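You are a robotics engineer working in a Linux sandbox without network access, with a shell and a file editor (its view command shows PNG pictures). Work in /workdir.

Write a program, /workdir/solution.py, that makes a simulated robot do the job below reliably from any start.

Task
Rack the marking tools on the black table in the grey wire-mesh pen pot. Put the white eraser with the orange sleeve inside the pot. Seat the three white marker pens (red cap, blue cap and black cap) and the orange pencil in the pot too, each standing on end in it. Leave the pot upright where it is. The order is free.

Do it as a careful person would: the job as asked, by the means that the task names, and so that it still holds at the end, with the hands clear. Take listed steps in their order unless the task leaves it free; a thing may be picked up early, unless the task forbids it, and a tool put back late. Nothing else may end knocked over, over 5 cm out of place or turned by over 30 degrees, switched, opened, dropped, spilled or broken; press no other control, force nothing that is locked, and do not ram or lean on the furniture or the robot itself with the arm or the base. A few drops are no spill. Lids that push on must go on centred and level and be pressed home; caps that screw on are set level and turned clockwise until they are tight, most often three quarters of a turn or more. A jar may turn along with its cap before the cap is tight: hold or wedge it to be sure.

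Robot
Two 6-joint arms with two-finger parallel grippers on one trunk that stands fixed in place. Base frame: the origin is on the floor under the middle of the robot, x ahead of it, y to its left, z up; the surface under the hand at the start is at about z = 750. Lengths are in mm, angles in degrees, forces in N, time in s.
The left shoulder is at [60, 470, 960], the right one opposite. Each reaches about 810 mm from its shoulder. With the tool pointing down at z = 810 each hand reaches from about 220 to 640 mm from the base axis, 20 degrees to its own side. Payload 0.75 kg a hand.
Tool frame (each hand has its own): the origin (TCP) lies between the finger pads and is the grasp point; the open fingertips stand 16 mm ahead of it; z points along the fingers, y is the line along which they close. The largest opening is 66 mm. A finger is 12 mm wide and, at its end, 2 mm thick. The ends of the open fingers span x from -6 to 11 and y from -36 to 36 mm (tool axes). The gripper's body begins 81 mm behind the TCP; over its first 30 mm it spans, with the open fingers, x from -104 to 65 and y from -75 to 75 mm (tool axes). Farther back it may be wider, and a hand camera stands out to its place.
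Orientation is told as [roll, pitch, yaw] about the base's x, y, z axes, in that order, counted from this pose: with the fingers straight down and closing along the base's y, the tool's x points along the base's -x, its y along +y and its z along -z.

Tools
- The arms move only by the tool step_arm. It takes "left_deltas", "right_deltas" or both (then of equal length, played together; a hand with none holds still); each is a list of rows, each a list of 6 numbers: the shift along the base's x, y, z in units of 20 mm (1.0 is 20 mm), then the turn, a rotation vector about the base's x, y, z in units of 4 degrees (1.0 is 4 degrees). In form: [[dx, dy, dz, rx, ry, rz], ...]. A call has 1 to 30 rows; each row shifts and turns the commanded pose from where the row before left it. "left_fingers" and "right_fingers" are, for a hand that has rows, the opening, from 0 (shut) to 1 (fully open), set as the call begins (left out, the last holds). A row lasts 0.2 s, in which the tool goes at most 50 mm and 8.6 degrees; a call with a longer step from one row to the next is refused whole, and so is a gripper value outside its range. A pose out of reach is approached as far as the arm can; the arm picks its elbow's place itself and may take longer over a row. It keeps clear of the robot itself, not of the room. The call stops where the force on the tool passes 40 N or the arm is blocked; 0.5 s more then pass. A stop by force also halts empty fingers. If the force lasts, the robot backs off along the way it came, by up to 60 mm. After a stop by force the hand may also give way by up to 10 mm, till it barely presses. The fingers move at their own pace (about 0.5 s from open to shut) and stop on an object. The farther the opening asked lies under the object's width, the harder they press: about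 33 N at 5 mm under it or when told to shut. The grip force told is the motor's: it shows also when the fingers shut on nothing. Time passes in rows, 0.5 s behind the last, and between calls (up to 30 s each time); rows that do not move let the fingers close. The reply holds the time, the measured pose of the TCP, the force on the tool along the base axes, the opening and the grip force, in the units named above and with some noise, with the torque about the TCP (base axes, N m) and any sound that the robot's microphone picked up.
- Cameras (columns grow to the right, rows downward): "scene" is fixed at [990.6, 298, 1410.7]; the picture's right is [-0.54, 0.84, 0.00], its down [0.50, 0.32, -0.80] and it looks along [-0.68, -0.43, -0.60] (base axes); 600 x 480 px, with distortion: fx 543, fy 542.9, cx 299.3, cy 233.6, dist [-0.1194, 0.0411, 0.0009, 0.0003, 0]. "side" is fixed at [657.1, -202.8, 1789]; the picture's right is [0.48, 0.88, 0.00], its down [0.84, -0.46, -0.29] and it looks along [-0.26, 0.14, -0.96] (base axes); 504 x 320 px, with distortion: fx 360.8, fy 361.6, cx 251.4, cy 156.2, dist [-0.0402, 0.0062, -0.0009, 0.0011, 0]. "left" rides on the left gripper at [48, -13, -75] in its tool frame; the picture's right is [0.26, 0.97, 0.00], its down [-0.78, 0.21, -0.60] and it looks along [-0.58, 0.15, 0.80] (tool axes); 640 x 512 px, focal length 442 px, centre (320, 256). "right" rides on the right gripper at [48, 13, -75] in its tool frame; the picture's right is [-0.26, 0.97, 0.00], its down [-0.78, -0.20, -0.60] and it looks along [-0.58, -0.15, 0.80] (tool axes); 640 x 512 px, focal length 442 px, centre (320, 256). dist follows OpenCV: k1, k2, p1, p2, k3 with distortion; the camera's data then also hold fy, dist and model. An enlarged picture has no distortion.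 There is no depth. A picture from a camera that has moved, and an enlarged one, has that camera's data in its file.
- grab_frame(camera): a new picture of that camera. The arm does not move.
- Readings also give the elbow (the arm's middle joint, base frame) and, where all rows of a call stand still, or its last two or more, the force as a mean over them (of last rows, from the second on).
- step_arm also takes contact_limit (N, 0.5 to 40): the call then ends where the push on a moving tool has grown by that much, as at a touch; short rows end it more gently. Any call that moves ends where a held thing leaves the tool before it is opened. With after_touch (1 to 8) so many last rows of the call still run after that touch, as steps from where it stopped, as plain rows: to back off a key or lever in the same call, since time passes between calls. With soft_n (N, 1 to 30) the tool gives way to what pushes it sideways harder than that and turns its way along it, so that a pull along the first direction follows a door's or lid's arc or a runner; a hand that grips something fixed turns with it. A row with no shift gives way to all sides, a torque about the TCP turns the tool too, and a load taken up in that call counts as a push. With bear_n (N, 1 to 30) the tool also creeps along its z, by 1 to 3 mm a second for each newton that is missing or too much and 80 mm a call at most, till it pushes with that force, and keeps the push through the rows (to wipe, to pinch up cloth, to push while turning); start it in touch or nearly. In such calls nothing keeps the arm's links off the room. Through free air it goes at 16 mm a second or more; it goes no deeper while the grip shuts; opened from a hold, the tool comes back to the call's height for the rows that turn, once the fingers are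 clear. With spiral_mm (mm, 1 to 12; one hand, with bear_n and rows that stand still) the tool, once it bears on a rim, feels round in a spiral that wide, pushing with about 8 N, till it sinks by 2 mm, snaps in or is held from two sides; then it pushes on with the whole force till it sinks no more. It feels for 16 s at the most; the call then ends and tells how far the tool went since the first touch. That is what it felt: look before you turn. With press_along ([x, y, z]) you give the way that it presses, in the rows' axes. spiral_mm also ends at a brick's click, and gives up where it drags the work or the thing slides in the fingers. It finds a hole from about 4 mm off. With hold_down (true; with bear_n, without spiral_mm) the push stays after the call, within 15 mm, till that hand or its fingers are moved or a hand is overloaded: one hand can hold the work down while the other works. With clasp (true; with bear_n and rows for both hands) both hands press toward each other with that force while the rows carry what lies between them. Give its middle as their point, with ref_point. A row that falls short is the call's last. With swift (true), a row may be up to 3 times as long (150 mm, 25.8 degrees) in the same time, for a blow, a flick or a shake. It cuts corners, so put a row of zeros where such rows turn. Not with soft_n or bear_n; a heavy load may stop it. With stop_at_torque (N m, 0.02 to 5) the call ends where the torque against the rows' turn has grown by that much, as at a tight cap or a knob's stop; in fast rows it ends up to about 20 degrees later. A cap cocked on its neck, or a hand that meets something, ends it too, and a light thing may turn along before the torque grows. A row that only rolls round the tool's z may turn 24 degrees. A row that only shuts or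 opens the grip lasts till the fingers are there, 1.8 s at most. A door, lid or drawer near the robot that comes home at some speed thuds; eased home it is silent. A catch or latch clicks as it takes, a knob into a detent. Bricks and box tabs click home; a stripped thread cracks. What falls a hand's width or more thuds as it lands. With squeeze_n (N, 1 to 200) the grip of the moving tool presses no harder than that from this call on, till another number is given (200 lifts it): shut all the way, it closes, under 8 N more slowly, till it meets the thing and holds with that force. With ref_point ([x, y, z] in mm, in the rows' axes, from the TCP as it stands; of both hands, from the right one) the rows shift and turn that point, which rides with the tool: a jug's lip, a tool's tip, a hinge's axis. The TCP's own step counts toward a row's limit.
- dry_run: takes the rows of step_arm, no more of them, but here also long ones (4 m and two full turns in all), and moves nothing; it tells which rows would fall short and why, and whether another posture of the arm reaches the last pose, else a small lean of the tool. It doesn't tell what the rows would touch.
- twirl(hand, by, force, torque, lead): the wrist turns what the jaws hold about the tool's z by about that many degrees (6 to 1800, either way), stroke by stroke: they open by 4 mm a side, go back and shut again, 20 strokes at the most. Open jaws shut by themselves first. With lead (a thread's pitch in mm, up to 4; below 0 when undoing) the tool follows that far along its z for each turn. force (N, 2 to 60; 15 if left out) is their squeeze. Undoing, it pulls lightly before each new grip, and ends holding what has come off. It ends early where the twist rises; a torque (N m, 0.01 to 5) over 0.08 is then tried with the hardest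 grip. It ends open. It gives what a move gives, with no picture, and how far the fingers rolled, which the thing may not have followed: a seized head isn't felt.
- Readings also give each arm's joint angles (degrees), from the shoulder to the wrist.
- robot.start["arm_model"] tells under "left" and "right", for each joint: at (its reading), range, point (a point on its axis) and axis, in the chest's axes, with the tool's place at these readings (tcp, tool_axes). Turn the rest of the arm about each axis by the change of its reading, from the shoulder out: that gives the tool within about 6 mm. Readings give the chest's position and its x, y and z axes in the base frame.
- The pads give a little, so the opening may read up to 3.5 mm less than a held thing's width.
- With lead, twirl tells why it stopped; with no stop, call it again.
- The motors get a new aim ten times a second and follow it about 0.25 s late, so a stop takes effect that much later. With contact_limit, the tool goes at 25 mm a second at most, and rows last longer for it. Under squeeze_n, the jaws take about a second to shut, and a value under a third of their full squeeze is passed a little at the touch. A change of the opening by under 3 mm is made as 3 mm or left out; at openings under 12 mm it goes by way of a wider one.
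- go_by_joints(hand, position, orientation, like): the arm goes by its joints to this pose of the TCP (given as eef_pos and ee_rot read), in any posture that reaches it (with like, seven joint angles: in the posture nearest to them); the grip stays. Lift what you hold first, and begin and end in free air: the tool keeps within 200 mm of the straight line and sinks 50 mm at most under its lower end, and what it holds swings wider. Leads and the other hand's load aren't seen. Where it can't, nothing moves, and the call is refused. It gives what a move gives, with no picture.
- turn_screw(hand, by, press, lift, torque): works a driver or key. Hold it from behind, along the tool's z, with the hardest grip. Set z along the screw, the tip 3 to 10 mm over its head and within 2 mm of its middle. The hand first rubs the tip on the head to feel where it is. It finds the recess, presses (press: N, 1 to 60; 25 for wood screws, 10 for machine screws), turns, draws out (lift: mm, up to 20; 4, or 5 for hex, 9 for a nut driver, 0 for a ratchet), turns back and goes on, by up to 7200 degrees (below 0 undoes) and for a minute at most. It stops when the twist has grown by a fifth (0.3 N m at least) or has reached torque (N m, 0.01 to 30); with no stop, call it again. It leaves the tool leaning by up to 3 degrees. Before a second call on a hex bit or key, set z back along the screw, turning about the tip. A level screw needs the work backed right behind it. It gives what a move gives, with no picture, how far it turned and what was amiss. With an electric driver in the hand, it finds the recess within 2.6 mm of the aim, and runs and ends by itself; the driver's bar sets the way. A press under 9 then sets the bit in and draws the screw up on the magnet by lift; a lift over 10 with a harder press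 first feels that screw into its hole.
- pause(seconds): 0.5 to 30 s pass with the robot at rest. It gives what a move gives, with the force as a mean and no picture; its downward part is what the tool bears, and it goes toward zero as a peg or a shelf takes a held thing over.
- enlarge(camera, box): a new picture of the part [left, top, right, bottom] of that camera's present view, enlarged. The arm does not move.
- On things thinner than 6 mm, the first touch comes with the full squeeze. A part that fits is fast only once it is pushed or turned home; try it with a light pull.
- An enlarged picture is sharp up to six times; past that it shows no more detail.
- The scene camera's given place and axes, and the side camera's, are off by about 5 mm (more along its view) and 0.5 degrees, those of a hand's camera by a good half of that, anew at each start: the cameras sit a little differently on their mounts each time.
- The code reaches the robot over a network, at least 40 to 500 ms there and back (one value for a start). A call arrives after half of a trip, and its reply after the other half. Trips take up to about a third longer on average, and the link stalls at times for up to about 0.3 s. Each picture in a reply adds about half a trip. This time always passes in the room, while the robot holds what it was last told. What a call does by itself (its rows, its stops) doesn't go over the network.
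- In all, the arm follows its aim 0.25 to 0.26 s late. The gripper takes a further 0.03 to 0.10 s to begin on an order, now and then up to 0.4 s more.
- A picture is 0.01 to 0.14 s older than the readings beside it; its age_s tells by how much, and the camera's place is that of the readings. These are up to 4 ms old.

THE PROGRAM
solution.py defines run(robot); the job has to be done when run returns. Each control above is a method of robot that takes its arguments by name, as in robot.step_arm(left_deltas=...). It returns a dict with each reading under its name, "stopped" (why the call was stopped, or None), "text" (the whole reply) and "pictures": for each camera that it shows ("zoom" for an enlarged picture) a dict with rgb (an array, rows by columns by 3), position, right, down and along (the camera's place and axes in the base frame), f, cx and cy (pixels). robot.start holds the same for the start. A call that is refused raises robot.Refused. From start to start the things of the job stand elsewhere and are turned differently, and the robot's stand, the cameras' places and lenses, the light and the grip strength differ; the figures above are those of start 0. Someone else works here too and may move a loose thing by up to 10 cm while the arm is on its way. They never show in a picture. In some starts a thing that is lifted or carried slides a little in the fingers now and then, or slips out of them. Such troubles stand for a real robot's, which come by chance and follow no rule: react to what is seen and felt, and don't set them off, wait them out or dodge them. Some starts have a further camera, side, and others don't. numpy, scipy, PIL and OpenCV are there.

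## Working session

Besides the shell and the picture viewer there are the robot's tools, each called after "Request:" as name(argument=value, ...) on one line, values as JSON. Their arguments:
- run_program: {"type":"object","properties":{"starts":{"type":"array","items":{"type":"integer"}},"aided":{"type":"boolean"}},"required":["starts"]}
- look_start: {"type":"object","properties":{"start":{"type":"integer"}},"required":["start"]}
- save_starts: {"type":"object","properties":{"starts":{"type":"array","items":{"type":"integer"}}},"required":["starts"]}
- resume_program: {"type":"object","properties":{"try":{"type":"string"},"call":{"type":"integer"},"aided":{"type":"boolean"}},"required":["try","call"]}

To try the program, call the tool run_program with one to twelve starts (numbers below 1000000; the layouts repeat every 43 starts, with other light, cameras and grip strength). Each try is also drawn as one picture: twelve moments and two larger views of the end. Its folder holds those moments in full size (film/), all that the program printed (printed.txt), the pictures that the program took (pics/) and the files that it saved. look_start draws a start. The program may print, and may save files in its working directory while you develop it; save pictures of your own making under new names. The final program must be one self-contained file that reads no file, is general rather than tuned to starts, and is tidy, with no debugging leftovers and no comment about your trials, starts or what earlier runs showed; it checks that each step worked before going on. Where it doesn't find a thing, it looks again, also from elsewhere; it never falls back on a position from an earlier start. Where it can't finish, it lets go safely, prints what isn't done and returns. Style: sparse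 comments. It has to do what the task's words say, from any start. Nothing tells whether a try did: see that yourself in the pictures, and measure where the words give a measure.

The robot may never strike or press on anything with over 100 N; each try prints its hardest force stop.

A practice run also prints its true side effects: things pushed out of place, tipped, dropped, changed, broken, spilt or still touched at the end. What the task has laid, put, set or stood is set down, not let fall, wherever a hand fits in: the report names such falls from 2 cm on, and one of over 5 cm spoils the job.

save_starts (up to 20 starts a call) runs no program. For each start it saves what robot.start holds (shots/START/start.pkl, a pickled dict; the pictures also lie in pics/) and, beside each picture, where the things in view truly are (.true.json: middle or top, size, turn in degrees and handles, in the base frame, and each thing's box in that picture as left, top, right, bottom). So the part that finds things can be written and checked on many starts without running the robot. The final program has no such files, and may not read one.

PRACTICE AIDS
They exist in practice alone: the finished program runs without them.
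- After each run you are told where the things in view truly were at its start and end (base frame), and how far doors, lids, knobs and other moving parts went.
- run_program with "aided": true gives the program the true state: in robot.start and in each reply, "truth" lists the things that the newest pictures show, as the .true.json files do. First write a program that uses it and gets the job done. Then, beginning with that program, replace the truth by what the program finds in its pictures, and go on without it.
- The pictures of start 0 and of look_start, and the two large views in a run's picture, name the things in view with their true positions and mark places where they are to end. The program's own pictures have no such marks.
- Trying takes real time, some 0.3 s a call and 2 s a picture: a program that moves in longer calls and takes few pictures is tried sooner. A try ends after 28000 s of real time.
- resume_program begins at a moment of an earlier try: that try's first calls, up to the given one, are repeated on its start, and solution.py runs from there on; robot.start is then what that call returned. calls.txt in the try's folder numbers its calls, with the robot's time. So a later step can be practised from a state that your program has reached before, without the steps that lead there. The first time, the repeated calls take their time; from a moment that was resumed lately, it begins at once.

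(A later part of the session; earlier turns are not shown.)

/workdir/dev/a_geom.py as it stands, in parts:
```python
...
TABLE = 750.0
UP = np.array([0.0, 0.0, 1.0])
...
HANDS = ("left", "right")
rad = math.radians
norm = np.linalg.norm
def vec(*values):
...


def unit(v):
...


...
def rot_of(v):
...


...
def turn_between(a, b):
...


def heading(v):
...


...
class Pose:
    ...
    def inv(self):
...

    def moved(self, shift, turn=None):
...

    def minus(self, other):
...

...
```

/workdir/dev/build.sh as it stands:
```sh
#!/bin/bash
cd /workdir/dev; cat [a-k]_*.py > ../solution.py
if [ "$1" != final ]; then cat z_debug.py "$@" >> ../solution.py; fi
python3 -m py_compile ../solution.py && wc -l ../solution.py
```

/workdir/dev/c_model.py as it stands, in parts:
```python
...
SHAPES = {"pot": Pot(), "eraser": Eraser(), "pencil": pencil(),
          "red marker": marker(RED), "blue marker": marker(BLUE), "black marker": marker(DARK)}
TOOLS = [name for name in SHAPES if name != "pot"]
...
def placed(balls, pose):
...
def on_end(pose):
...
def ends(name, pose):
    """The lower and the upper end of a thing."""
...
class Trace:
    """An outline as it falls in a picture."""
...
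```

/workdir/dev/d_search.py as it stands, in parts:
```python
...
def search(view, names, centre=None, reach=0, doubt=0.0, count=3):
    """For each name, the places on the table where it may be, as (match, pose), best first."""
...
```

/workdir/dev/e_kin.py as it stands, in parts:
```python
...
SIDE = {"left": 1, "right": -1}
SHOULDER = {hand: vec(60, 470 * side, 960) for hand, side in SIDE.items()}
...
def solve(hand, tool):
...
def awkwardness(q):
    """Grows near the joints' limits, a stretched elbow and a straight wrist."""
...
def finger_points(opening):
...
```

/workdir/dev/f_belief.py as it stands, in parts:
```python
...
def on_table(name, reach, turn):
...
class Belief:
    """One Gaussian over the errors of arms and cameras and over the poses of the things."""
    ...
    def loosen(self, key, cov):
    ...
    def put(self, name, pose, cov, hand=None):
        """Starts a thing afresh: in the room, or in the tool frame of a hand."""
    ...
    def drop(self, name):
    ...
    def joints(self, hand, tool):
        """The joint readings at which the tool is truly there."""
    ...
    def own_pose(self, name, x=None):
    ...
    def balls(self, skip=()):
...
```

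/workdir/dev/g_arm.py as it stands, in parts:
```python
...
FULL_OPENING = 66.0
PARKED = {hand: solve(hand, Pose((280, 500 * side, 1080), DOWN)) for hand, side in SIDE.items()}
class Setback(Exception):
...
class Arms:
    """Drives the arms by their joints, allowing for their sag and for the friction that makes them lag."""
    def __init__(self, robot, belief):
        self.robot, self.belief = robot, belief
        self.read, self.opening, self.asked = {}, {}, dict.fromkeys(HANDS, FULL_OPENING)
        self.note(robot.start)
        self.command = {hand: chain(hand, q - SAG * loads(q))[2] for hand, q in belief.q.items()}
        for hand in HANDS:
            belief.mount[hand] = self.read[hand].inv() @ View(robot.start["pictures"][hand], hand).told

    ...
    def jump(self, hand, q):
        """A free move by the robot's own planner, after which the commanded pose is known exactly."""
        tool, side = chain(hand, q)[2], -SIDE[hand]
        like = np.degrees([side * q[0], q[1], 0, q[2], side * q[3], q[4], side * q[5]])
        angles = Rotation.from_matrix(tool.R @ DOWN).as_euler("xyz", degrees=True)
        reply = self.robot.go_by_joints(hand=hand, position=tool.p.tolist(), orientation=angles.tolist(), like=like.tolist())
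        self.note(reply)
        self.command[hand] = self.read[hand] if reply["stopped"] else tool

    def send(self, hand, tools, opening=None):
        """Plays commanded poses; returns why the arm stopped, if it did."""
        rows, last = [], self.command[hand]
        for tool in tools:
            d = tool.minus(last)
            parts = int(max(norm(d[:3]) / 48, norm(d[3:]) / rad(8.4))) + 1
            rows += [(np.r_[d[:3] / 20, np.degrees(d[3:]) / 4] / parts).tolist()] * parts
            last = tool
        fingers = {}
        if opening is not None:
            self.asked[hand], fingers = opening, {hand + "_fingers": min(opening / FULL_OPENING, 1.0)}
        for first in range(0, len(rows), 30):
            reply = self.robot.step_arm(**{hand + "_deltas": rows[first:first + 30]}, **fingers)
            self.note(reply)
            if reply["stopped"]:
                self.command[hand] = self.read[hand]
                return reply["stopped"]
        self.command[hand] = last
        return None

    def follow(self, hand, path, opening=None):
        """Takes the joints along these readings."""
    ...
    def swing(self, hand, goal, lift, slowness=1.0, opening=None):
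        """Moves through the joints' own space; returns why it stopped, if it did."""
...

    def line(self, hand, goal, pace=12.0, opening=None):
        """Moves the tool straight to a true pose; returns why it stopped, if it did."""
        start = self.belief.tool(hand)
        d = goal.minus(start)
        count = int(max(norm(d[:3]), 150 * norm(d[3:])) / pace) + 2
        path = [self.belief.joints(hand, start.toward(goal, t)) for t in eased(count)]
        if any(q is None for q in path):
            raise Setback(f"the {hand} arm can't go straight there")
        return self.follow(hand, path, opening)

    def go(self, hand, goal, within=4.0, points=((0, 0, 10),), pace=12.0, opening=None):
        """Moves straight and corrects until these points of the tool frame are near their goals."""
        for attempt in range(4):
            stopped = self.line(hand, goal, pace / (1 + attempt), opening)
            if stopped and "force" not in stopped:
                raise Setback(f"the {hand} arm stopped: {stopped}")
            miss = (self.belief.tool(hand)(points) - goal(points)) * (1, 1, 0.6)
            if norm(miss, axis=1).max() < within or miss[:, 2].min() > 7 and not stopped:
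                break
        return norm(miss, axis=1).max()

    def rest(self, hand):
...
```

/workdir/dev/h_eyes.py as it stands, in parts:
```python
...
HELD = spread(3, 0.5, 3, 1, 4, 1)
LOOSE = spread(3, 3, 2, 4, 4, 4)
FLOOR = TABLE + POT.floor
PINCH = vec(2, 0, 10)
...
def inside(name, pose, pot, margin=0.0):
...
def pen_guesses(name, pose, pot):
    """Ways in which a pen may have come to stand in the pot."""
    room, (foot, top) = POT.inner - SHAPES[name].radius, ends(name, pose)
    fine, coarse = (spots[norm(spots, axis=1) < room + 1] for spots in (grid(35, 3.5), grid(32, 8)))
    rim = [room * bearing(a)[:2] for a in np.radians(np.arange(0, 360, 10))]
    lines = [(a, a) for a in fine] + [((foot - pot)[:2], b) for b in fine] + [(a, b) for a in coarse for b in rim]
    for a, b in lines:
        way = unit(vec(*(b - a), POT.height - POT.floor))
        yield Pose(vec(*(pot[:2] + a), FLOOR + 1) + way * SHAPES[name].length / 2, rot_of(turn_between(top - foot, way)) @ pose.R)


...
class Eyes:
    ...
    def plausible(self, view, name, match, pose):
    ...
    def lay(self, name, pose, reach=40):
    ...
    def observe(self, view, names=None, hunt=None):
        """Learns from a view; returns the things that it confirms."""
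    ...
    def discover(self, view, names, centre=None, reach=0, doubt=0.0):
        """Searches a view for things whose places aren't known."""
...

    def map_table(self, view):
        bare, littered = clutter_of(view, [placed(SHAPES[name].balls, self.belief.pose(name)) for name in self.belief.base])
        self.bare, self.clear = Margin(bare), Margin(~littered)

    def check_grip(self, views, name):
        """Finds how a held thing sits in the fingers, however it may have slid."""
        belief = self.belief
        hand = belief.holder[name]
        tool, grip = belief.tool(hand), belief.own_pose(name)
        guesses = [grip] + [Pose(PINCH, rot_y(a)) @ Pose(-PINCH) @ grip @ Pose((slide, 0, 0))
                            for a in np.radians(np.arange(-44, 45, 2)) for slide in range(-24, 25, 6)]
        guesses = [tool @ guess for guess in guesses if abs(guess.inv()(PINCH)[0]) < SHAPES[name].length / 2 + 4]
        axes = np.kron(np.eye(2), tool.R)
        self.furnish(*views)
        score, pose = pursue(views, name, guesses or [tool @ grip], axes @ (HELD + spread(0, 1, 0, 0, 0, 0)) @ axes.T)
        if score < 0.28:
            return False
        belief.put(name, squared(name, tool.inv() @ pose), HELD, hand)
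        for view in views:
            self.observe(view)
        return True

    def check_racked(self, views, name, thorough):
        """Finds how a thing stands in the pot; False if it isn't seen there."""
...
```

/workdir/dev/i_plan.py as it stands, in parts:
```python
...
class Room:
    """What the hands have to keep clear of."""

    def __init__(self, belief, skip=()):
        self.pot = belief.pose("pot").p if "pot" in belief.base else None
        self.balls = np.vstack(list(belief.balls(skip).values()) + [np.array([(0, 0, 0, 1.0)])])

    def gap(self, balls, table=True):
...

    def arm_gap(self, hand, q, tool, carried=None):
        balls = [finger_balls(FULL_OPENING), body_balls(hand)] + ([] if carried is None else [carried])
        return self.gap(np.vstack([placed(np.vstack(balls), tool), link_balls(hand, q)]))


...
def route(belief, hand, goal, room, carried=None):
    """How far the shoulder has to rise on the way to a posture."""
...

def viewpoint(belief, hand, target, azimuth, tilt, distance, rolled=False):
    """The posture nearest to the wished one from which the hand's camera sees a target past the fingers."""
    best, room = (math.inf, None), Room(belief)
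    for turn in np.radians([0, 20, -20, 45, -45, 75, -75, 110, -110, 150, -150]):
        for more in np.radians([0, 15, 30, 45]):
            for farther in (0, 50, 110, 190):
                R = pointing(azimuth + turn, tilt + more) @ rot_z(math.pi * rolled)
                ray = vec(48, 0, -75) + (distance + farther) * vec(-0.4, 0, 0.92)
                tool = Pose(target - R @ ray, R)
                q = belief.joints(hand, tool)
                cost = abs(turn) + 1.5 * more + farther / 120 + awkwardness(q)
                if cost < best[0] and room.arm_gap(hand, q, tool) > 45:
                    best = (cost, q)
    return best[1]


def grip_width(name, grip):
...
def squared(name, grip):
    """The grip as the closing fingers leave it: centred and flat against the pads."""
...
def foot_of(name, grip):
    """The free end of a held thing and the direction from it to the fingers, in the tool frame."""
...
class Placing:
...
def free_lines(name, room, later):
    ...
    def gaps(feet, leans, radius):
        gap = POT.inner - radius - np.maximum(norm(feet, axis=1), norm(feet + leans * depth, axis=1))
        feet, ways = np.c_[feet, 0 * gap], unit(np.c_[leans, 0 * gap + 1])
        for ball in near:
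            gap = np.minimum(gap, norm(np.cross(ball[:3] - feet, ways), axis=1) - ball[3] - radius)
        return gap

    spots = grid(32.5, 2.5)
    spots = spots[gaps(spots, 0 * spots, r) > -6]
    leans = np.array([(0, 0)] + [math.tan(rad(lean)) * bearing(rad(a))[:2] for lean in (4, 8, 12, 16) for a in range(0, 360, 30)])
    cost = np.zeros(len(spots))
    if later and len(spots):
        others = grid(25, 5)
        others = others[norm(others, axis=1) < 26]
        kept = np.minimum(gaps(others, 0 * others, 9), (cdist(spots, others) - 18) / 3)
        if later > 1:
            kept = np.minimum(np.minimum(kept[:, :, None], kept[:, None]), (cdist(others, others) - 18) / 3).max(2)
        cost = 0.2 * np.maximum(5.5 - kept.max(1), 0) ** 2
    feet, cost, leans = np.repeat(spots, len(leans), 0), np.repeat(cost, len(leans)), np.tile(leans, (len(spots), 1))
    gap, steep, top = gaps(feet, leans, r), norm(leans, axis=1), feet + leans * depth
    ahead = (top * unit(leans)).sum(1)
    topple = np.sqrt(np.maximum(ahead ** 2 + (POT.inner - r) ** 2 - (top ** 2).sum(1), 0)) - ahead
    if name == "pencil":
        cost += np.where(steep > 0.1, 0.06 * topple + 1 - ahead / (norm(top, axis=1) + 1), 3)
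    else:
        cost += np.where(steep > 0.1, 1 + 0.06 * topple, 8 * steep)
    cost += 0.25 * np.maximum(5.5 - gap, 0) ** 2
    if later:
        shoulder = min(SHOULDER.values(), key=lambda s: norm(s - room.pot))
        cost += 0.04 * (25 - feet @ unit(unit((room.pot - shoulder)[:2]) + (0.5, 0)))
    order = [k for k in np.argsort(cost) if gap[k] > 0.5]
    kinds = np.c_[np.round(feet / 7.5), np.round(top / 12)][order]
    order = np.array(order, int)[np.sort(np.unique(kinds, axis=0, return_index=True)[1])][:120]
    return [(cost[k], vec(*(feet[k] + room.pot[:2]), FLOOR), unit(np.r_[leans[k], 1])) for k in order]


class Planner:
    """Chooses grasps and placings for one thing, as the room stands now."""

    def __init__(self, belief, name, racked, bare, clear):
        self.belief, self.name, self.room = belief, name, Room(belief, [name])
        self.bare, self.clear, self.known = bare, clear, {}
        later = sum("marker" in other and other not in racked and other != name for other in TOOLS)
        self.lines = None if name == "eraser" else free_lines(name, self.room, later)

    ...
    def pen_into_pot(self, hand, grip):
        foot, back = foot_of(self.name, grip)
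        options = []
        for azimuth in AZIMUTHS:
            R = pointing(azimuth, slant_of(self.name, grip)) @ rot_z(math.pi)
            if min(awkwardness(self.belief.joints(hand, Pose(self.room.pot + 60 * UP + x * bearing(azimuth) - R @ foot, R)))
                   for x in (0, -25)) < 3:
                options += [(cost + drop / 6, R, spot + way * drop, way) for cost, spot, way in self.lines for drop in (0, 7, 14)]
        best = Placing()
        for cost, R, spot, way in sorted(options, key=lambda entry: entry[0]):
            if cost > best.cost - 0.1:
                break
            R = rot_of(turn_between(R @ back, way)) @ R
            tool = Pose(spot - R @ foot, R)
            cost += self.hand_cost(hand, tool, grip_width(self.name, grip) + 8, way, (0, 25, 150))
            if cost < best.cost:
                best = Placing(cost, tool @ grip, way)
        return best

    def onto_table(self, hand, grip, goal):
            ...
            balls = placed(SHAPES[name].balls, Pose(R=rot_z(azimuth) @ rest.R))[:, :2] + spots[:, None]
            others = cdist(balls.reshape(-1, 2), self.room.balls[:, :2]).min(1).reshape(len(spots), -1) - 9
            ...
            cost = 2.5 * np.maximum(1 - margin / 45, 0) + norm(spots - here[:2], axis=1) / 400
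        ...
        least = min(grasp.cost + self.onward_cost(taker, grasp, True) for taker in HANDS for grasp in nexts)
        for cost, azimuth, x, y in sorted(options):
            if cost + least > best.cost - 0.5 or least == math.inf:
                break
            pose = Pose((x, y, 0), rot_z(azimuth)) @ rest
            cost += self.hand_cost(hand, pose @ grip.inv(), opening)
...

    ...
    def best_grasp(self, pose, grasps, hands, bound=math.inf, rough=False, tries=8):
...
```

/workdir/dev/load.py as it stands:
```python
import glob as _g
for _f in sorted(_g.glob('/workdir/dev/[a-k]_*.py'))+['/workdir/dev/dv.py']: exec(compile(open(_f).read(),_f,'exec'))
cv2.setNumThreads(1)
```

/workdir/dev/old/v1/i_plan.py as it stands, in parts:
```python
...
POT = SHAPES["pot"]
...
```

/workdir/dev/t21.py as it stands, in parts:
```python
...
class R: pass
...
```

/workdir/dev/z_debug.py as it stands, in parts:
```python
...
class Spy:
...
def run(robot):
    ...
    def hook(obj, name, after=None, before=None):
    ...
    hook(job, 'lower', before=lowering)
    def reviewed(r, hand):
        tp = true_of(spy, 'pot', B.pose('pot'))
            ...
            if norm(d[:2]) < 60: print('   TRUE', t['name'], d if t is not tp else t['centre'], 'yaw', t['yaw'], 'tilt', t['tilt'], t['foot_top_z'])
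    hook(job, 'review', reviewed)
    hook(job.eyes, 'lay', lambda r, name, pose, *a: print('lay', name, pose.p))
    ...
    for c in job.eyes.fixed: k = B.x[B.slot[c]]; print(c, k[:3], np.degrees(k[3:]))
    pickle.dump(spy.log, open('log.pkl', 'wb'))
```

```bash
cd /workdir/dev && mkdir -p old/v2 && cp [a-k]_*.py z_debug.py old/v2/ && python3 - <<'EOF'
import re
def sub(path, old, new):
    s=open(path).read()
    assert s.count(old)==1, (path, s.count(old), old)
    open(path,'w').write(s.replace(old,new))

# --- arms
sub('g_arm.py', """        self.read, self.opening, self.asked = {}, {}, dict.fromkeys(HANDS, FULL_OPENING)
""", """        self.read, self.opening, self.adrift = {}, {}, set(HANDS)
""")
sub('g_arm.py', """        self.command[hand] = self.read[hand] if reply["stopped"] else tool
""", """        self.command[hand] = self.read[hand] if reply["stopped"] else tool
        if not reply["stopped"]:
            self.adrift.discard(hand)
""")
sub('g_arm.py', """        fingers = {}
        if opening is not None:
            self.asked[hand], fingers = opening, {hand + "_fingers": min(opening / FULL_OPENING, 1.0)}
""", """        fingers = {} if opening is None else {hand + "_fingers": min(opening / FULL_OPENING, 1.0)}
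""")
sub('g_arm.py', """                self.command[hand] = self.read[hand]
                return reply["stopped"]
""", """                self.command[hand] = self.read[hand]
                self.adrift.add(hand)
                return reply["stopped"]
""")
sub('g_arm.py', """        \"\"\"Moves straight and corrects until these points of the tool frame are near their goals.\"\"\"
        for attempt in range(4):
            stopped = self.line(hand, goal, pace / (1 + attempt), opening)
            if stopped and "force" not in stopped:
                raise Setback(f"the {hand} arm stopped: {stopped}")
            miss = (self.belief.tool(hand)(points) - goal(points)) * (1, 1, 0.6)
            if norm(miss, axis=1).max() < within or miss[:, 2].min() > 7 and not stopped:
                break
        return norm(miss, axis=1).max()
""", """        \"\"\"Moves straight and corrects until these points of the tool frame are near their goals; returns the miss.\"\"\"
        miss = math.inf
        for attempt in range(5):
            stopped = self.line(hand, goal, pace / (1 + attempt))
            if stopped and "force" not in stopped:
                raise Setback(f"the {hand} arm stopped: {stopped}")
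            off = self.belief.tool(hand)(points) - goal(points)
            before, miss = miss, norm(off * (1, 1, 0.6), axis=1).max()
            held_up = off[:, 2].min() > (7 if miss > 0.7 * before else 18)
            if miss < within or held_up and not stopped:
                break
        return miss
""")
sub('g_arm.py', "points=((0, 0, 10),), pace=12.0, opening=None):", "points=((0, 0, 10),), pace=12.0):")
sub('g_arm.py', "def line(self, hand, goal, pace=12.0, opening=None):", "def line(self, hand, goal, pace=12.0):")
sub('g_arm.py', "        return self.follow(hand, path, opening)\n", "        return self.follow(hand, path)\n")

# --- eyes
sub('h_eyes.py', """    room, (foot, top) = POT.inner - SHAPES[name].radius, ends(name, pose)
""", """    room, (foot, top) = POT.inner - SHAPES[name].radius, ends(name, pose)
    flips = (1,) if on_end(pose) and inside(name, pose, pot, 6) else (1, -1)
""")
sub('h_eyes.py', """        yield Pose(vec(*(pot[:2] + a), FLOOR + 1) + way * SHAPES[name].length / 2, rot_of(turn_between(top - foot, way)) @ pose.R)
""", """        middle = vec(*(pot[:2] + a), FLOOR + 1) + way * SHAPES[name].length / 2
        for flip in flips:
            yield Pose(middle, rot_of(turn_between(top - foot, way)) @ pose.R @ np.diag([flip, flip, 1]))
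""")
sub('h_eyes.py', """    def check_grip(self, views, name):
        \"\"\"Finds how a held thing sits in the fingers, however it may have slid.\"\"\"
""", """    def confirm(self, hand, name):
        \"\"\"False if a camera has the thing's place in sight, yet none finds it there.\"\"\"
        in_sight = False
        for camera in [hand, *self.fixed]:
            view = self.view(camera, None if camera == hand else self.belief.pose(name).p, 120)
            if view and name in self.observe(view):
                return True
            in_sight |= bool(view) and Trace(view, name, self.belief.pose(name)).in_sight() > 0.4
        return not in_sight

    def check_grip(self, views, name):
        \"\"\"Finds how a held thing sits in the fingers, however it may have slid; returns all that the views confirm.\"\"\"
""")
sub('h_eyes.py', """        if score < 0.28:
            return False
        belief.put(name, squared(name, tool.inv() @ pose), HELD, hand)
        for view in views:
            self.observe(view)
        return True
""", """        if score > 0.28:
            belief.put(name, squared(name, tool.inv() @ pose), HELD, hand)
        return set().union(*(self.observe(view) for view in views))
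""")

# --- planning
sub('i_plan.py', """    def __init__(self, belief, skip=()):
        self.pot = belief.pose("pot").p if "pot" in belief.base else None
        self.balls = np.vstack(list(belief.balls(skip).values()) + [np.array([(0, 0, 0, 1.0)])])
""", """    def __init__(self, belief, skip=(), bumps=()):
        self.pot = belief.pose("pot").p if "pot" in belief.base else None
        self.balls = np.vstack([*belief.balls(skip).values(), *bumps, (0, 0, 0, 1.0)])
""")
sub('i_plan.py', """    def arm_gap(self""", """    def veiled(self, eye, points):
        \"\"\"The share of these points on the table that the eye sees only through the pot.\"\"\"
        if self.pot is None or not len(points):
            return 0.0
        t = np.linspace(0, POT.height / (eye[2] - TABLE), 12)[:, None, None]
        return (norm((points + t * (eye - points) - self.pot)[..., :2], axis=2) < POT.radius + 5).any(0).mean()

    def arm_gap(self""")
sub('i_plan.py', """def viewpoint(belief, hand, target, azimuth, tilt, distance, rolled=False):""",
 """def viewpoint(belief, hand, target, azimuth, tilt, distance, rolled=False, watched=()):""")
sub('i_plan.py', """        for more in np.radians([0, 15, 30, 45]):""", """        for more in np.radians([0, 15, -20, 30, 45]):""")
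sub('i_plan.py', """                cost = abs(turn) + 1.5 * more + farther / 120 + awkwardness(q)
""", """                cost = abs(turn) + 1.5 * abs(more) + farther / 120 + awkwardness(q)
                cost += 4 * room.veiled(tool(vec(48, 0, -75)), watched)
""")
sub('i_plan.py', """    order = [k for k in np.argsort(cost) if gap[k] > 0.5]
    kinds = np.c_[np.round(feet / 7.5), np.round(top / 12)][order]
    order = np.array(order, int)[np.sort(np.unique(kinds, axis=0, return_index=True)[1])][:120]
    return [(cost[k], vec(*(feet[k] + room.pot[:2]), FLOOR), unit(np.r_[leans[k], 1])) for k in order]
""", """    order = np.argsort(cost)
    kinds = np.c_[np.round(feet / 7.5), np.round(top / 12)][order]
    order = order[np.sort(np.unique(kinds, axis=0, return_index=True)[1])][:120]
    return [(cost[k] - cost.min(), vec(*(feet[k] + room.pot[:2]), FLOOR), unit(np.r_[leans[k], 1]))
            for k in order if gap[k] > min(gap.max() - 2, 0.5)]
""")
sub('i_plan.py', """    spots = spots[gaps(spots, 0 * spots, r) > -6]
""", """    upright = gaps(spots, 0 * spots, r)
    spots = spots[(upright > min(upright.max() - 2, -6)) & (norm(spots, axis=1) < POT.inner - r - 0.5)]
""")
sub('i_plan.py', "    if later and len(spots):\n", "    if later:\n")
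sub('i_plan.py', """    def __init__(self, belief, name, racked, bare, clear):
        self.belief, self.name, self.room = belief, name, Room(belief, [name])
        self.bare, self.clear, self.known = bare, clear, {}
        later = sum("marker" in other and other not in racked and other != name for other in TOOLS)
""", """    def __init__(self, eyes, name, bumps):
        self.belief, self.name, self.room = eyes.belief, name, Room(eyes.belief, [name], bumps)
        self.bare, self.clear, self.known = eyes.bare, eyes.clear, {}
        later = sum("marker" in other and other not in eyes.racked and other != name for other in TOOLS)
""")
sub('i_plan.py', """        for cost, azimuth, x, y in sorted(options):
            if cost + least > best.cost - 0.5 or least == math.inf:
                break
""", """        tried = 0
        for cost, azimuth, x, y in sorted(options):
            if cost + least > best.cost - 0.5 - tried / 100 or least == math.inf:
                break
""")
sub('i_plan.py', """            if cost < best.cost:
                cost += self.best_grasp(resting""", """            if cost < best.cost:
                tried += 1
                cost += self.best_grasp(resting""")
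EOF
cat > j_job.py <<'EOF'


# ---------------------------------------------------------------- the job

ORDER = ["eraser", "red marker", "blue marker", "black marker", "pencil"]
ATTEMPTS = 14
FALLBACKS = {"pot": ("pot", "stand", "lay"), "stand": ("stand", "lay"), "lay": ("lay", "stand")}


def differs(a, b, shift, degrees):
    d = a.minus(b)
    return norm(d[:3]) > shift or norm(d[3:]) > rad(degrees)


class Job:
    def __init__(self, robot):
        self.robot, self.belief = robot, Belief()
        self.arms = Arms(robot, self.belief)
        self.eyes = Eyes(robot, self.belief, self.arms)
        self.racked, self.unconfirmed, self.last_held = self.eyes.racked, set(), {}
        self.calibrated, self.exit, self.goal = set(), {}, {}
        self.failed, self.bumps = ({name: [] for name in TOOLS} for _ in range(2))
        self.relays, self.attempts = dict.fromkeys(TOOLS, 0), dict.fromkeys(TOOLS, 0)

    def held(self, hand):
        return next((name for name, holder in self.belief.holder.items() if holder == hand), None)

    def slipped(self, hand, name):
        return self.arms.opening[hand] < 0.45 * grip_width(name, self.belief.own_pose(name))

    def planner(self, name):
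        return Planner(self.eyes, name, self.bumps[name])

    def travel(self, hand, goal, opening=None):
        if goal is None:
            raise Setback(f"the {hand} arm can't get there")
        arms, name = self.arms, self.held(hand)
        carried = placed(SHAPES[name].balls, self.belief.own_pose(name)) if name else None
        for slowness in (1, 1.5, 2.5, 4):
            lift = route(self.belief, hand, goal, Room(self.belief, [name]), carried)
            stopped = arms.swing(hand, goal, lift, slowness, opening)
            if not stopped or "force" not in stopped:
                break
        if stopped:
            raise Setback(f"the {hand} arm stopped: {stopped}")
        if hand in arms.adrift:
            self.attempt(arms.jump, hand, solve(hand, arms.command[hand]))

    def park(self, *hands):
        for hand in hands:
            if np.abs(self.belief.q[hand] - PARKED[hand]).max() > rad(6):
                self.travel(hand, PARKED[hand])

    def look_at(self, hand, target, azimuth, tilt, distance, **wishes):
        q = viewpoint(self.belief, hand, target, azimuth, rad(tilt), distance, **wishes)
        self.travel(hand, q, FULL_OPENING)

    def use(self, hand):
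        """Clears the other arm away; the first time, looks from several sides to learn how this one truly stands."""
        belief = self.belief
        self.park(*(other for other in HANDS if other != hand))
        if hand in self.calibrated or "pot" not in belief.base:
            return
        handy = SHOULDER[hand] + vec(330, -200 * SIDE[hand], 0)
        near = sorted((name for name in belief.base if name not in self.racked), key=lambda name: norm(belief.pose(name).p - handy))
        target = np.mean([belief.pose(name).p for name in near[:2] + ["pot"]], 0)
        outward = heading(target - SHOULDER[hand])
        for turn, tilt, distance, rolled in ((0, 10, 380, False), (60, 20, 300, False), (-60, 20, 300, False),
                                             (-50, 40, 330, True), (50, 40, 330, True)):
            q = viewpoint(belief, hand, target, outward + rad(turn), rad(tilt), distance, rolled)
            if q is not None:
                self.travel(hand, q)
                self.eyes.observe(self.eyes.view(hand))
        self.calibrated.add(hand)

    def missing(self):
        return [name for name in SHAPES if name not in self.belief.base]

    def survey(self):
        self.park(*HANDS)
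        view = self.eyes.view("scene")
        if self.belief.base:
            self.eyes.observe(view)
        if self.missing():
            self.eyes.discover(view, self.missing())
        self.eyes.map_table(view)

    def sweep(self, name):
        """Searches the table closer up: with the fixed cameras, then with those of the empty hands."""
        belief, eyes = self.belief, self.eyes
        spots = [vec(x, y, TABLE) for y in (0, 230, -230, 440, -440) for x in (330, 520, 700)]
        for camera in sorted(eyes.fixed, reverse=True):
            for spot in spots:
                view = name not in belief.base and eyes.view(camera, spot, 190)
                if view:
                    eyes.discover(view, self.missing(), spot, 130, 2)
        for spot in sorted(spots, key=lambda spot: spot[1] < 0):
            hand = "left" if spot[1] >= 0 else "right"
            if name not in belief.base and not self.held(hand):
                self.use(hand)
                self.look_at(hand, spot, heading(spot - SHOULDER[hand]), 10, 380)
                eyes.discover(eyes.view(hand), self.missing(), spot, 220, 4)

    def find(self, name):
        """Looks for a thing on the table and, if it has been carried, in the pot."""
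        belief = self.belief
        self.survey()
        last = self.last_held.get(name)
        if name not in belief.base and last:
            hand = min(HANDS, key=lambda side: norm(SHOULDER[side] - belief.pose("pot").p))
            self.use(hand)
            self.rack(hand, name, last)
        if name not in belief.base:
            self.sweep(name)
        if name not in belief.base and last and inside(name, last, belief.pose("pot").p, 6):
            belief.put(name, last, LOOSE)
            self.racked.append(name)
            self.unconfirmed.add(name)
        if name not in belief.base:
            self.eyes.ruled_out[name].clear()
            for other in TOOLS if name == "pot" else [name]:
                self.attempts[other] += ATTEMPTS // 4
            raise Setback(f"the {name} can't be found")

    def approach(self, name):
        """Chooses a hand and a grasp, and makes sure from above where the thing is."""
        belief, eyes = self.belief, self.eyes
        for _ in range(3):
            planned = belief.pose(name)
            hand, grasp = self.planner(name).grasp(HANDS, self.failed[name], self.relays[name])
            self.use(hand)
            azimuth = heading(-grasp.tool(planned).R[:, 0])
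            for turn, distance in ((0, 240), (60, 320)):
                pose = belief.pose(name)
                self.look_at(hand, pose.p, azimuth + rad(turn), 10, distance, watched=pose(SHAPES[name].balls[::2, :3]))
                if name in eyes.observe(eyes.view(hand), hunt=name):
                    break
            else:
                eyes.ruled_out[name].append(belief.pose(name).p)
                belief.drop(name)
                raise Setback(f"the {name} isn't where it was")
            if not differs(belief.pose(name), planned, 7, 6):
                return hand, grasp
        raise Setback(f"the {name} keeps moving")

    def pick(self, hand, grasp):
        belief, arms, name = self.belief, self.arms, grasp.name
        planned = belief.pose(name)

        def tool(height):
            return grasp.tool(belief.pose(name)).moved(height * UP)

        self.travel(hand, belief.joints(hand, tool(60)), grasp.opening)
        self.exit[hand] = tool(60)
        self.failed[name].append(tool(0))
        for height, within in ((60, 6), (18, 2.5)):
            arms.go(hand, tool(height), within)
            if not self.eyes.confirm(hand, name) or differs(belief.pose(name), planned, 10, 10):
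                self.failed[name].pop()
                raise Setback(f"the {name} isn't where it was")
        arms.go(hand, tool(10), 2.0, pace=5)
        arms.line(hand, tool(0 if on_end(planned) else -4), 3)
        if belief.tool(hand).p[2] > tool(3.5).p[2]:
            arms.line(hand, tool(0 if on_end(planned) else -2), 2)
        if belief.tool(hand).p[2] > tool(5).p[2]:
            raise Setback(f"the fingers don't get down beside the {name}")
        if not -5 < arms.grip(hand, 0) - grasp.width < 5:
            arms.grip(hand, max(grasp.opening, arms.opening[hand] + 8))
            raise Setback(f"the fingers missed the {name}")
        belief.put(name, squared(name, grasp.grip), HELD, hand)
        self.goal[name] = grasp.goal
        self.failed[name].pop()
        arms.go(hand, belief.tool(hand).moved(20 * UP), 20, pace=5)
        self.leave(hand)

    def leave(self, hand):
        """Goes back up the way the hand came down."""
        if hand in self.exit:
            self.arms.go(hand, self.exit[hand], 15, pace=8)
            del self.exit[hand]

    def inspect(self, hand, name):
        """Looks at the held thing and its surroundings from all cameras; returns what they confirm."""
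        belief = self.belief
        if self.slipped(hand, name):
            raise Setback(f"the {name} has slipped out")
        about = belief.pose(name).p
        if norm((about - belief.pose("pot").p)[:2]) < 100:
            about = (about + belief.pose("pot").p + 50 * UP) / 2
        return self.eyes.check_grip(self.eyes.views(hand, about, 140), name)

    def choose_placing(self, hand, name):
        planner, options = self.planner(name), []
        for goal in FALLBACKS[self.goal[name]]:
            if goal != "stand" or name == "eraser":
                options.append(planner.placing(hand, self.belief.own_pose(name), goal))
                if options[-1].cost < 9 + self.attempts[name]:
                    break
        best = min(options, key=lambda placing: placing.cost)
        if best.pose is None:
            raise Setback(f"there is no place for the {name}")
        return best

    def deliver(self, hand, name):
        """Takes a held thing to the pot, or to a place on the table from which it is better taken."""
        belief = self.belief
        self.inspect(hand, name)
        for _ in range(4):
            placing, grip, pot = self.choose_placing(hand, name), belief.own_pose(name), belief.pose("pot").p
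            top = 60 if placing.goal != "pot" else 120 if name == "eraser" else 150
            self.travel(hand, belief.joints(hand, placing.tool(grip, top)))
            if "pot" not in self.inspect(hand, name) and placing.goal == "pot":
                self.hunt_pot()
            shift = (belief.pose("pot").p - pot) * (1, 1, 0)
            if norm(shift) < 6 and not differs(belief.own_pose(name), grip, 6, 7):
                placing.pose = placing.pose.moved(shift * (placing.goal == "pot"))
                return self.lower(hand, name, placing, top)
        raise Setback(f"the {name} doesn't keep still in the fingers")

    def hunt_pot(self):
        for camera in self.eyes.fixed:
            view = self.eyes.view(camera, self.belief.pose("pot").p + 50 * UP, 220)
            if view and self.eyes.observe(view, ["pot"], "pot"):
                return
        self.park(*HANDS)
        if not self.eyes.observe(self.eyes.view("scene"), ["pot"], "pot"):
            self.eyes.discover(self.eyes.view("scene"), ["pot"])
        raise Setback("the pot wasn't to be seen under the hand")

    def lower(self, hand, name, placing, top):
        belief, arms = self.belief, self.arms

        def tool(height):
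            return placing.tool(belief.own_pose(name), height)

        self.exit[hand] = tool(top)
        for height in [h for h in (top - 8, 112, 80, 45, 12) if h < top - 5]:
            foot = foot_of(name, belief.own_pose(name))[0]
            if arms.go(hand, tool(height), 2.0, (foot, PINCH), 8) > 6:
                self.bumps[name].append((*(belief.tool(hand)(foot) - 5 * UP), 5))
                raise Setback(f"something is in the way of the {name}")
            if height in (112, 45) and placing.goal == "pot":
                belief.loosen(name, HELD / 9)
                if name not in self.eyes.observe(self.eyes.view(hand)):
                    self.inspect(hand, name)
        arms.go(hand, tool(-1.5), 20, pace=3)
        pose = self.last_held[name] = belief.pose(name)
        arms.grip(hand, max(grip_width(name, belief.own_pose(name)) + (5 if name == "eraser" else 8), 15))
        if placing.goal == "pot":
            belief.put(name, pose, LOOSE)
            belief.loosen("pot", on_table("pot", 1.5, 0))
        else:
            self.eyes.lay(name, pose, 4)
            self.relays[name] += placing.goal == "lay"
        arms.go(hand, belief.tool(hand).moved(placing.way * 25), 20, pace=4)
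        self.leave(hand)
        if placing.goal == "pot":
            self.rack(hand, name, pose)

    def rack(self, hand, name, pose):
        """Looks into the pot, notes how everything in it stands, and counts this thing as racked if it is there."""
        belief, eyes, seen = self.belief, self.eyes, set()
        belief.put(name, pose, LOOSE)
        self.racked.append(name)
        try:
            for turn in (0, 70, -70):
                middle = belief.pose("pot").p + 70 * UP
                self.look_at(hand, middle, heading(middle - SHOULDER[hand]) + rad(turn), 15, 260)
                views = eyes.views(hand, middle, 100)
                for view in views:
                    eyes.observe(view, ["pot"])
                seen |= {other for other in self.racked if other not in seen and eyes.check_racked(views, other, other == name)}
                self.unconfirmed -= seen
                if name in seen:
                    break
        finally:
            if name not in seen:
                belief.drop(self.racked.pop())

    def recover(self):
        """Brings the hands back into free air and notes what has been lost."""
        for hand in HANDS:
            self.arms.rest(hand)
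            name = self.held(hand)
            if name and self.slipped(hand, name):
                self.last_held[name] = self.belief.pose(name)
                self.belief.drop(name)
            self.leave(hand)

    def let_go(self, hand, name):
        """Lays down a thing that can't be racked."""
        self.goal[name] = "lay"
        for _ in range(2):
            if self.held(hand) and not self.attempt(self.deliver, hand, name):
                self.attempt(self.recover)
        if self.held(hand):
            tool = self.exit[hand] = self.belief.tool(hand)
            lowest = placed(np.vstack([finger_points(20), placed(SHAPES[name].balls, self.belief.own_pose(name))]), tool)
            self.attempt(self.arms.go, hand, tool.moved(UP * (TABLE - (lowest[:, 2] - lowest[:, 3]).min())), 20)
            self.arms.grip(hand, self.arms.opening[hand] + 10)
            self.belief.drop(name)
            self.leave(hand)

    def advance(self, name):
        """One pick and one placing that bring a thing nearer to the pot."""
        for needed in ("pot", name):
            if needed not in self.belief.base:
                self.find(needed)
        if name not in self.racked:
            if not self.belief.holder[name]:
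                self.pick(*self.approach(name))
            self.deliver(self.belief.holder[name], name)

    def begin(self):
        for hand in HANDS:
            self.attempt(self.arms.jump, hand, PARKED[hand])
        self.survey()
        if "side" in self.eyes.fixed:
            self.eyes.observe(self.eyes.view("side"), [name for name in TOOLS if name in self.belief.base])

    def take_stock(self):
        """With the hands clear, makes sure that nothing counted as racked lies on the table."""
        self.park(*HANDS)
        for name in self.eyes.strays(self.eyes.view("scene")):
            self.racked.remove(name)
            self.belief.drop(name)

    def attempt(self, step, *arguments):
        try:
            step(*arguments)
        except (Setback, self.robot.Refused) as trouble:
            print(trouble)
            return False
        return True

    def run(self):
        self.attempt(self.begin)
        for _ in range(2):
            for name in ORDER:
                while name not in self.racked and self.attempts[name] < ATTEMPTS:
                    self.attempts[name] += 1
                    if not self.attempt(self.advance, name):
                        self.attempt(self.recover)
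                if self.belief.holder.get(name):
                    self.attempt(self.let_go, self.belief.holder[name], name)
            self.attempt(self.take_stock)
            if len(self.racked) == len(TOOLS):
                break
        for name in ORDER:
            if name not in self.racked:
                print(f"Not done: the {name} isn't in the pot.")
            elif name in self.unconfirmed:
                print(f"The {name} was let go in the pot, but couldn't be seen there.")


def run(robot):
    Job(robot).run()
EOF
python3 - <<'EOF'
def sub(path, old, new):
    s=open(path).read()
    assert s.count(old)==1, (path, s.count(old), old)
    open(path,'w').write(s.replace(old,new))
import os; os.chdir('/workdir/dev')
sub('h_eyes.py', """    def map_table(self, view):""", """    def strays(self, view):
        \"\"\"The things counted as racked that this view shows on the table.\"\"\"
        view.blockers["pot"] = np.vstack([view.blockers[name] for name in self.racked] + [(0, 0, 0, 1)])
        return [name for name, options in search(view, self.racked).items()
                if any(self.plausible(view, name, match - 0.15, pose) for match, pose in options)]

    def map_table(self, view):""")
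sub('z_debug.py', "    def reviewed(r, hand):", "    def reviewed(r, hand, *a):")
sub('z_debug.py', "hook(job, 'review', reviewed)", "hook(job, 'rack', reviewed); hook(job.eyes, 'strays', lambda r, v: print('strays', r))\n    moves = []\n    hook(job.arms, 'send', lambda r, hand, tools, *a, **k: moves.append((spy.n, hand, [solve(hand, t) for t in tools], B.q[hand].copy(), r, job.held(hand), spy.last.get(hand + '_ft_force'))))\n    hook(job.arms, 'jump', lambda r, hand, q: (moves.append((spy.n, hand, [q], B.q[hand].copy(), 'jump', None, None)), print(f'[{spy.n}] jump', hand)))")
sub('z_debug.py', "    pickle.dump(spy.log, open('log.pkl', 'wb'))", "    pickle.dump(spy.log, open('log.pkl', 'wb')); pickle.dump(moves, open('moves.pkl', 'wb'))")
EOF
cat t21.py; ./build.sh
```

```text
exec(open('load.py').read())
class R: pass
def sim(i):
    s,tr=start_truth(i); r=R(); r.start=s; B=Belief(); A=Arms(r,B); E=Eyes(r,B,A)
    for n,P in tr.items(): E.lay(n,P)
    v=View(s['pictures']['scene'],'scene')
    bare,litter=clutter_of(v,[placed(SHAPES[n].balls,B.pose(n)) for n in B.base]); bare,clear=Margin(bare),Margin(~litter)
    racked=[]; print(i,'pot',tr['pot'].p[:2])
    for n in ['eraser','red marker','blue marker','black marker','pencil']:
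        line=f'   {n[:5]:5}'
        for step in range(4):
            t0=time.time(); pl=Planner(B,n,racked,bare,clear)
            try: h,g=pl.grasp(HANDS,[],step)
            except Setback as e: line+=' FAIL'; B.drop(n); break
            grip=squared(n,g.grip); P=pl.placing(h,grip,g.goal); T=P.tool(grip)
            line+=f' | {h[0]} {pl.cost:.1f} sl{math.degrees(slant_of(n,grip)):.0f} {g.goal} {P.cost:.1f}'
            if g.goal=='pot':
                f,t=ends(n,P.pose); pot=B.pose('pot').p
                line+=f' foot {(f-pot-4*UP).round()} top {(t-pot)[:2].round()} az {math.degrees(heading(T.R[:,2])):.0f} fg {pl.room.gap(placed(finger_points(grip_width(n,grip)+(5 if n=="eraser" else 8)),T)):.1f} gap {pl.room.gap(placed(SHAPES[n].balls,P.pose),table=False):.1f} {time.time()-t0:.0f}s'
                B.put(n,P.pose.moved(-UP*(f[2]-FLOOR)),HELD); racked.append(n); break
            line+=f' {P.pose.p[:2].round()} {time.time()-t0:.0f}s'; E.lay(n,P.pose)
        print(line,flush=True)
for i in map(int,sys.argv[1:]): sim(i)
2011 ../solution.py
```

```bash
cd /workdir/dev && sed -i 's/bare,clear=Margin(bare),Margin(~litter)/E.bare,E.clear=Margin(bare),Margin(~litter)/; s/racked=\[\]; print/racked=E.racked; print/; s/Planner(B,n,racked,bare,clear)/Planner(E,n,[])/' t21.py && time python3 t21.py 1 15 22 2>&1 | cut -c1-250
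```

```text
1 pot [450. 112.]
   erase | r 3.1 sl48 stand 3.1 [480. -30.] 9s | l 2.8 sl-23 pot 2.1 foot [18. 10.  3.] top [18. 10.] az 30 fg 2.2 gap 4.4 1s
   red m | l 0.1 sl-102 lay 0.1 [570. 210.] 0s | l 0.1 sl50 pot 0.1 foot [ 18. -15.   0.] top [ 18. -15.] az -120 fg 19.5 gap 5.4 0s
   blue  | l 0.1 sl50 pot 0.1 foot [ -5. -22.   0.] top [ -5. -22.] az 0 fg 5.7 gap 5.4 0s
   black | r 0.6 sl58 pot 0.2 foot [-20.  12.   0.] top [-20.  12.] az 30 fg 6.2 gap 4.9 0s
   penci | l 0.4 sl43 pot 0.2 foot [ 0. 15.  0.] top [ 0. 33.] az -90 fg 4.5 gap 5.5 1s
15 pot [493.  43.]
   erase | r 4.3 sl48 stand 3.8 [ 540. -240.] 11s | r 3.7 sl-31 pot 3.7 foot [15. 15. 12.] top [15. 15.] az 45 fg 4.1 gap 4.5 0s
   red m | l 2.0 sl-114 lay 0.5 [540. 180.] 0s | l 0.3 sl43 pot 0.0 foot [ 20. -10.   0.] top [ 20. -10.] az -75 fg 20.7 gap 6.1 0s
   blue  | l 2.5 sl66 pot 0.1 foot [  0. -22.   0.] top [  0. -22.] az 15 fg 5.9 gap 5.6 0s
   black | r 0.1 sl50 pot 0.1 foot [-20.   5.   0.] top [-20.   5.] az 15 fg 6.3 gap 7.8 0s
   penci | r 2.7 sl-102 lay 0.6 [ 330. -120.] 1s | r 0.3 sl50 pot 0.2 foot [-12. -10.   0.] top [-21. -25.] az 5 fg 6.4 gap 4.5 0s
22 pot [455.  41.]
   erase | r 4.2 sl55 stand 2.9 [ 480. -300.] 7s | r 2.6 sl-23 pot 2.6 foot [15. 15.  3.] top [15. 15.] az 45 fg 2.2 gap 4.5 0s
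   red m | l 0.3 sl66 pot 0.0 foot [ 20. -10.   0.] top [ 20. -10.] az -105 fg 17.9 gap 6.1 0s
   blue  | l 0.4 sl58 pot 0.1 foot [  0. -22.   0.] top [  0. -22.] az 15 fg 5.9 gap 5.6 0s
   black | r 1.1 sl43 pot 0.0 foot [-10.  20.   0.] top [-10.  20.] az 30 fg 7.3 gap 6.1 0s
   penci | l 4.4 sl66 pot 1.2 foot [-16.  -2.   7.] top [-34.  -2.] az -29 fg 6.9 gap 5.8 1s
real	0m34.233s
user	0m34.077s
sys	0m0.216s
```

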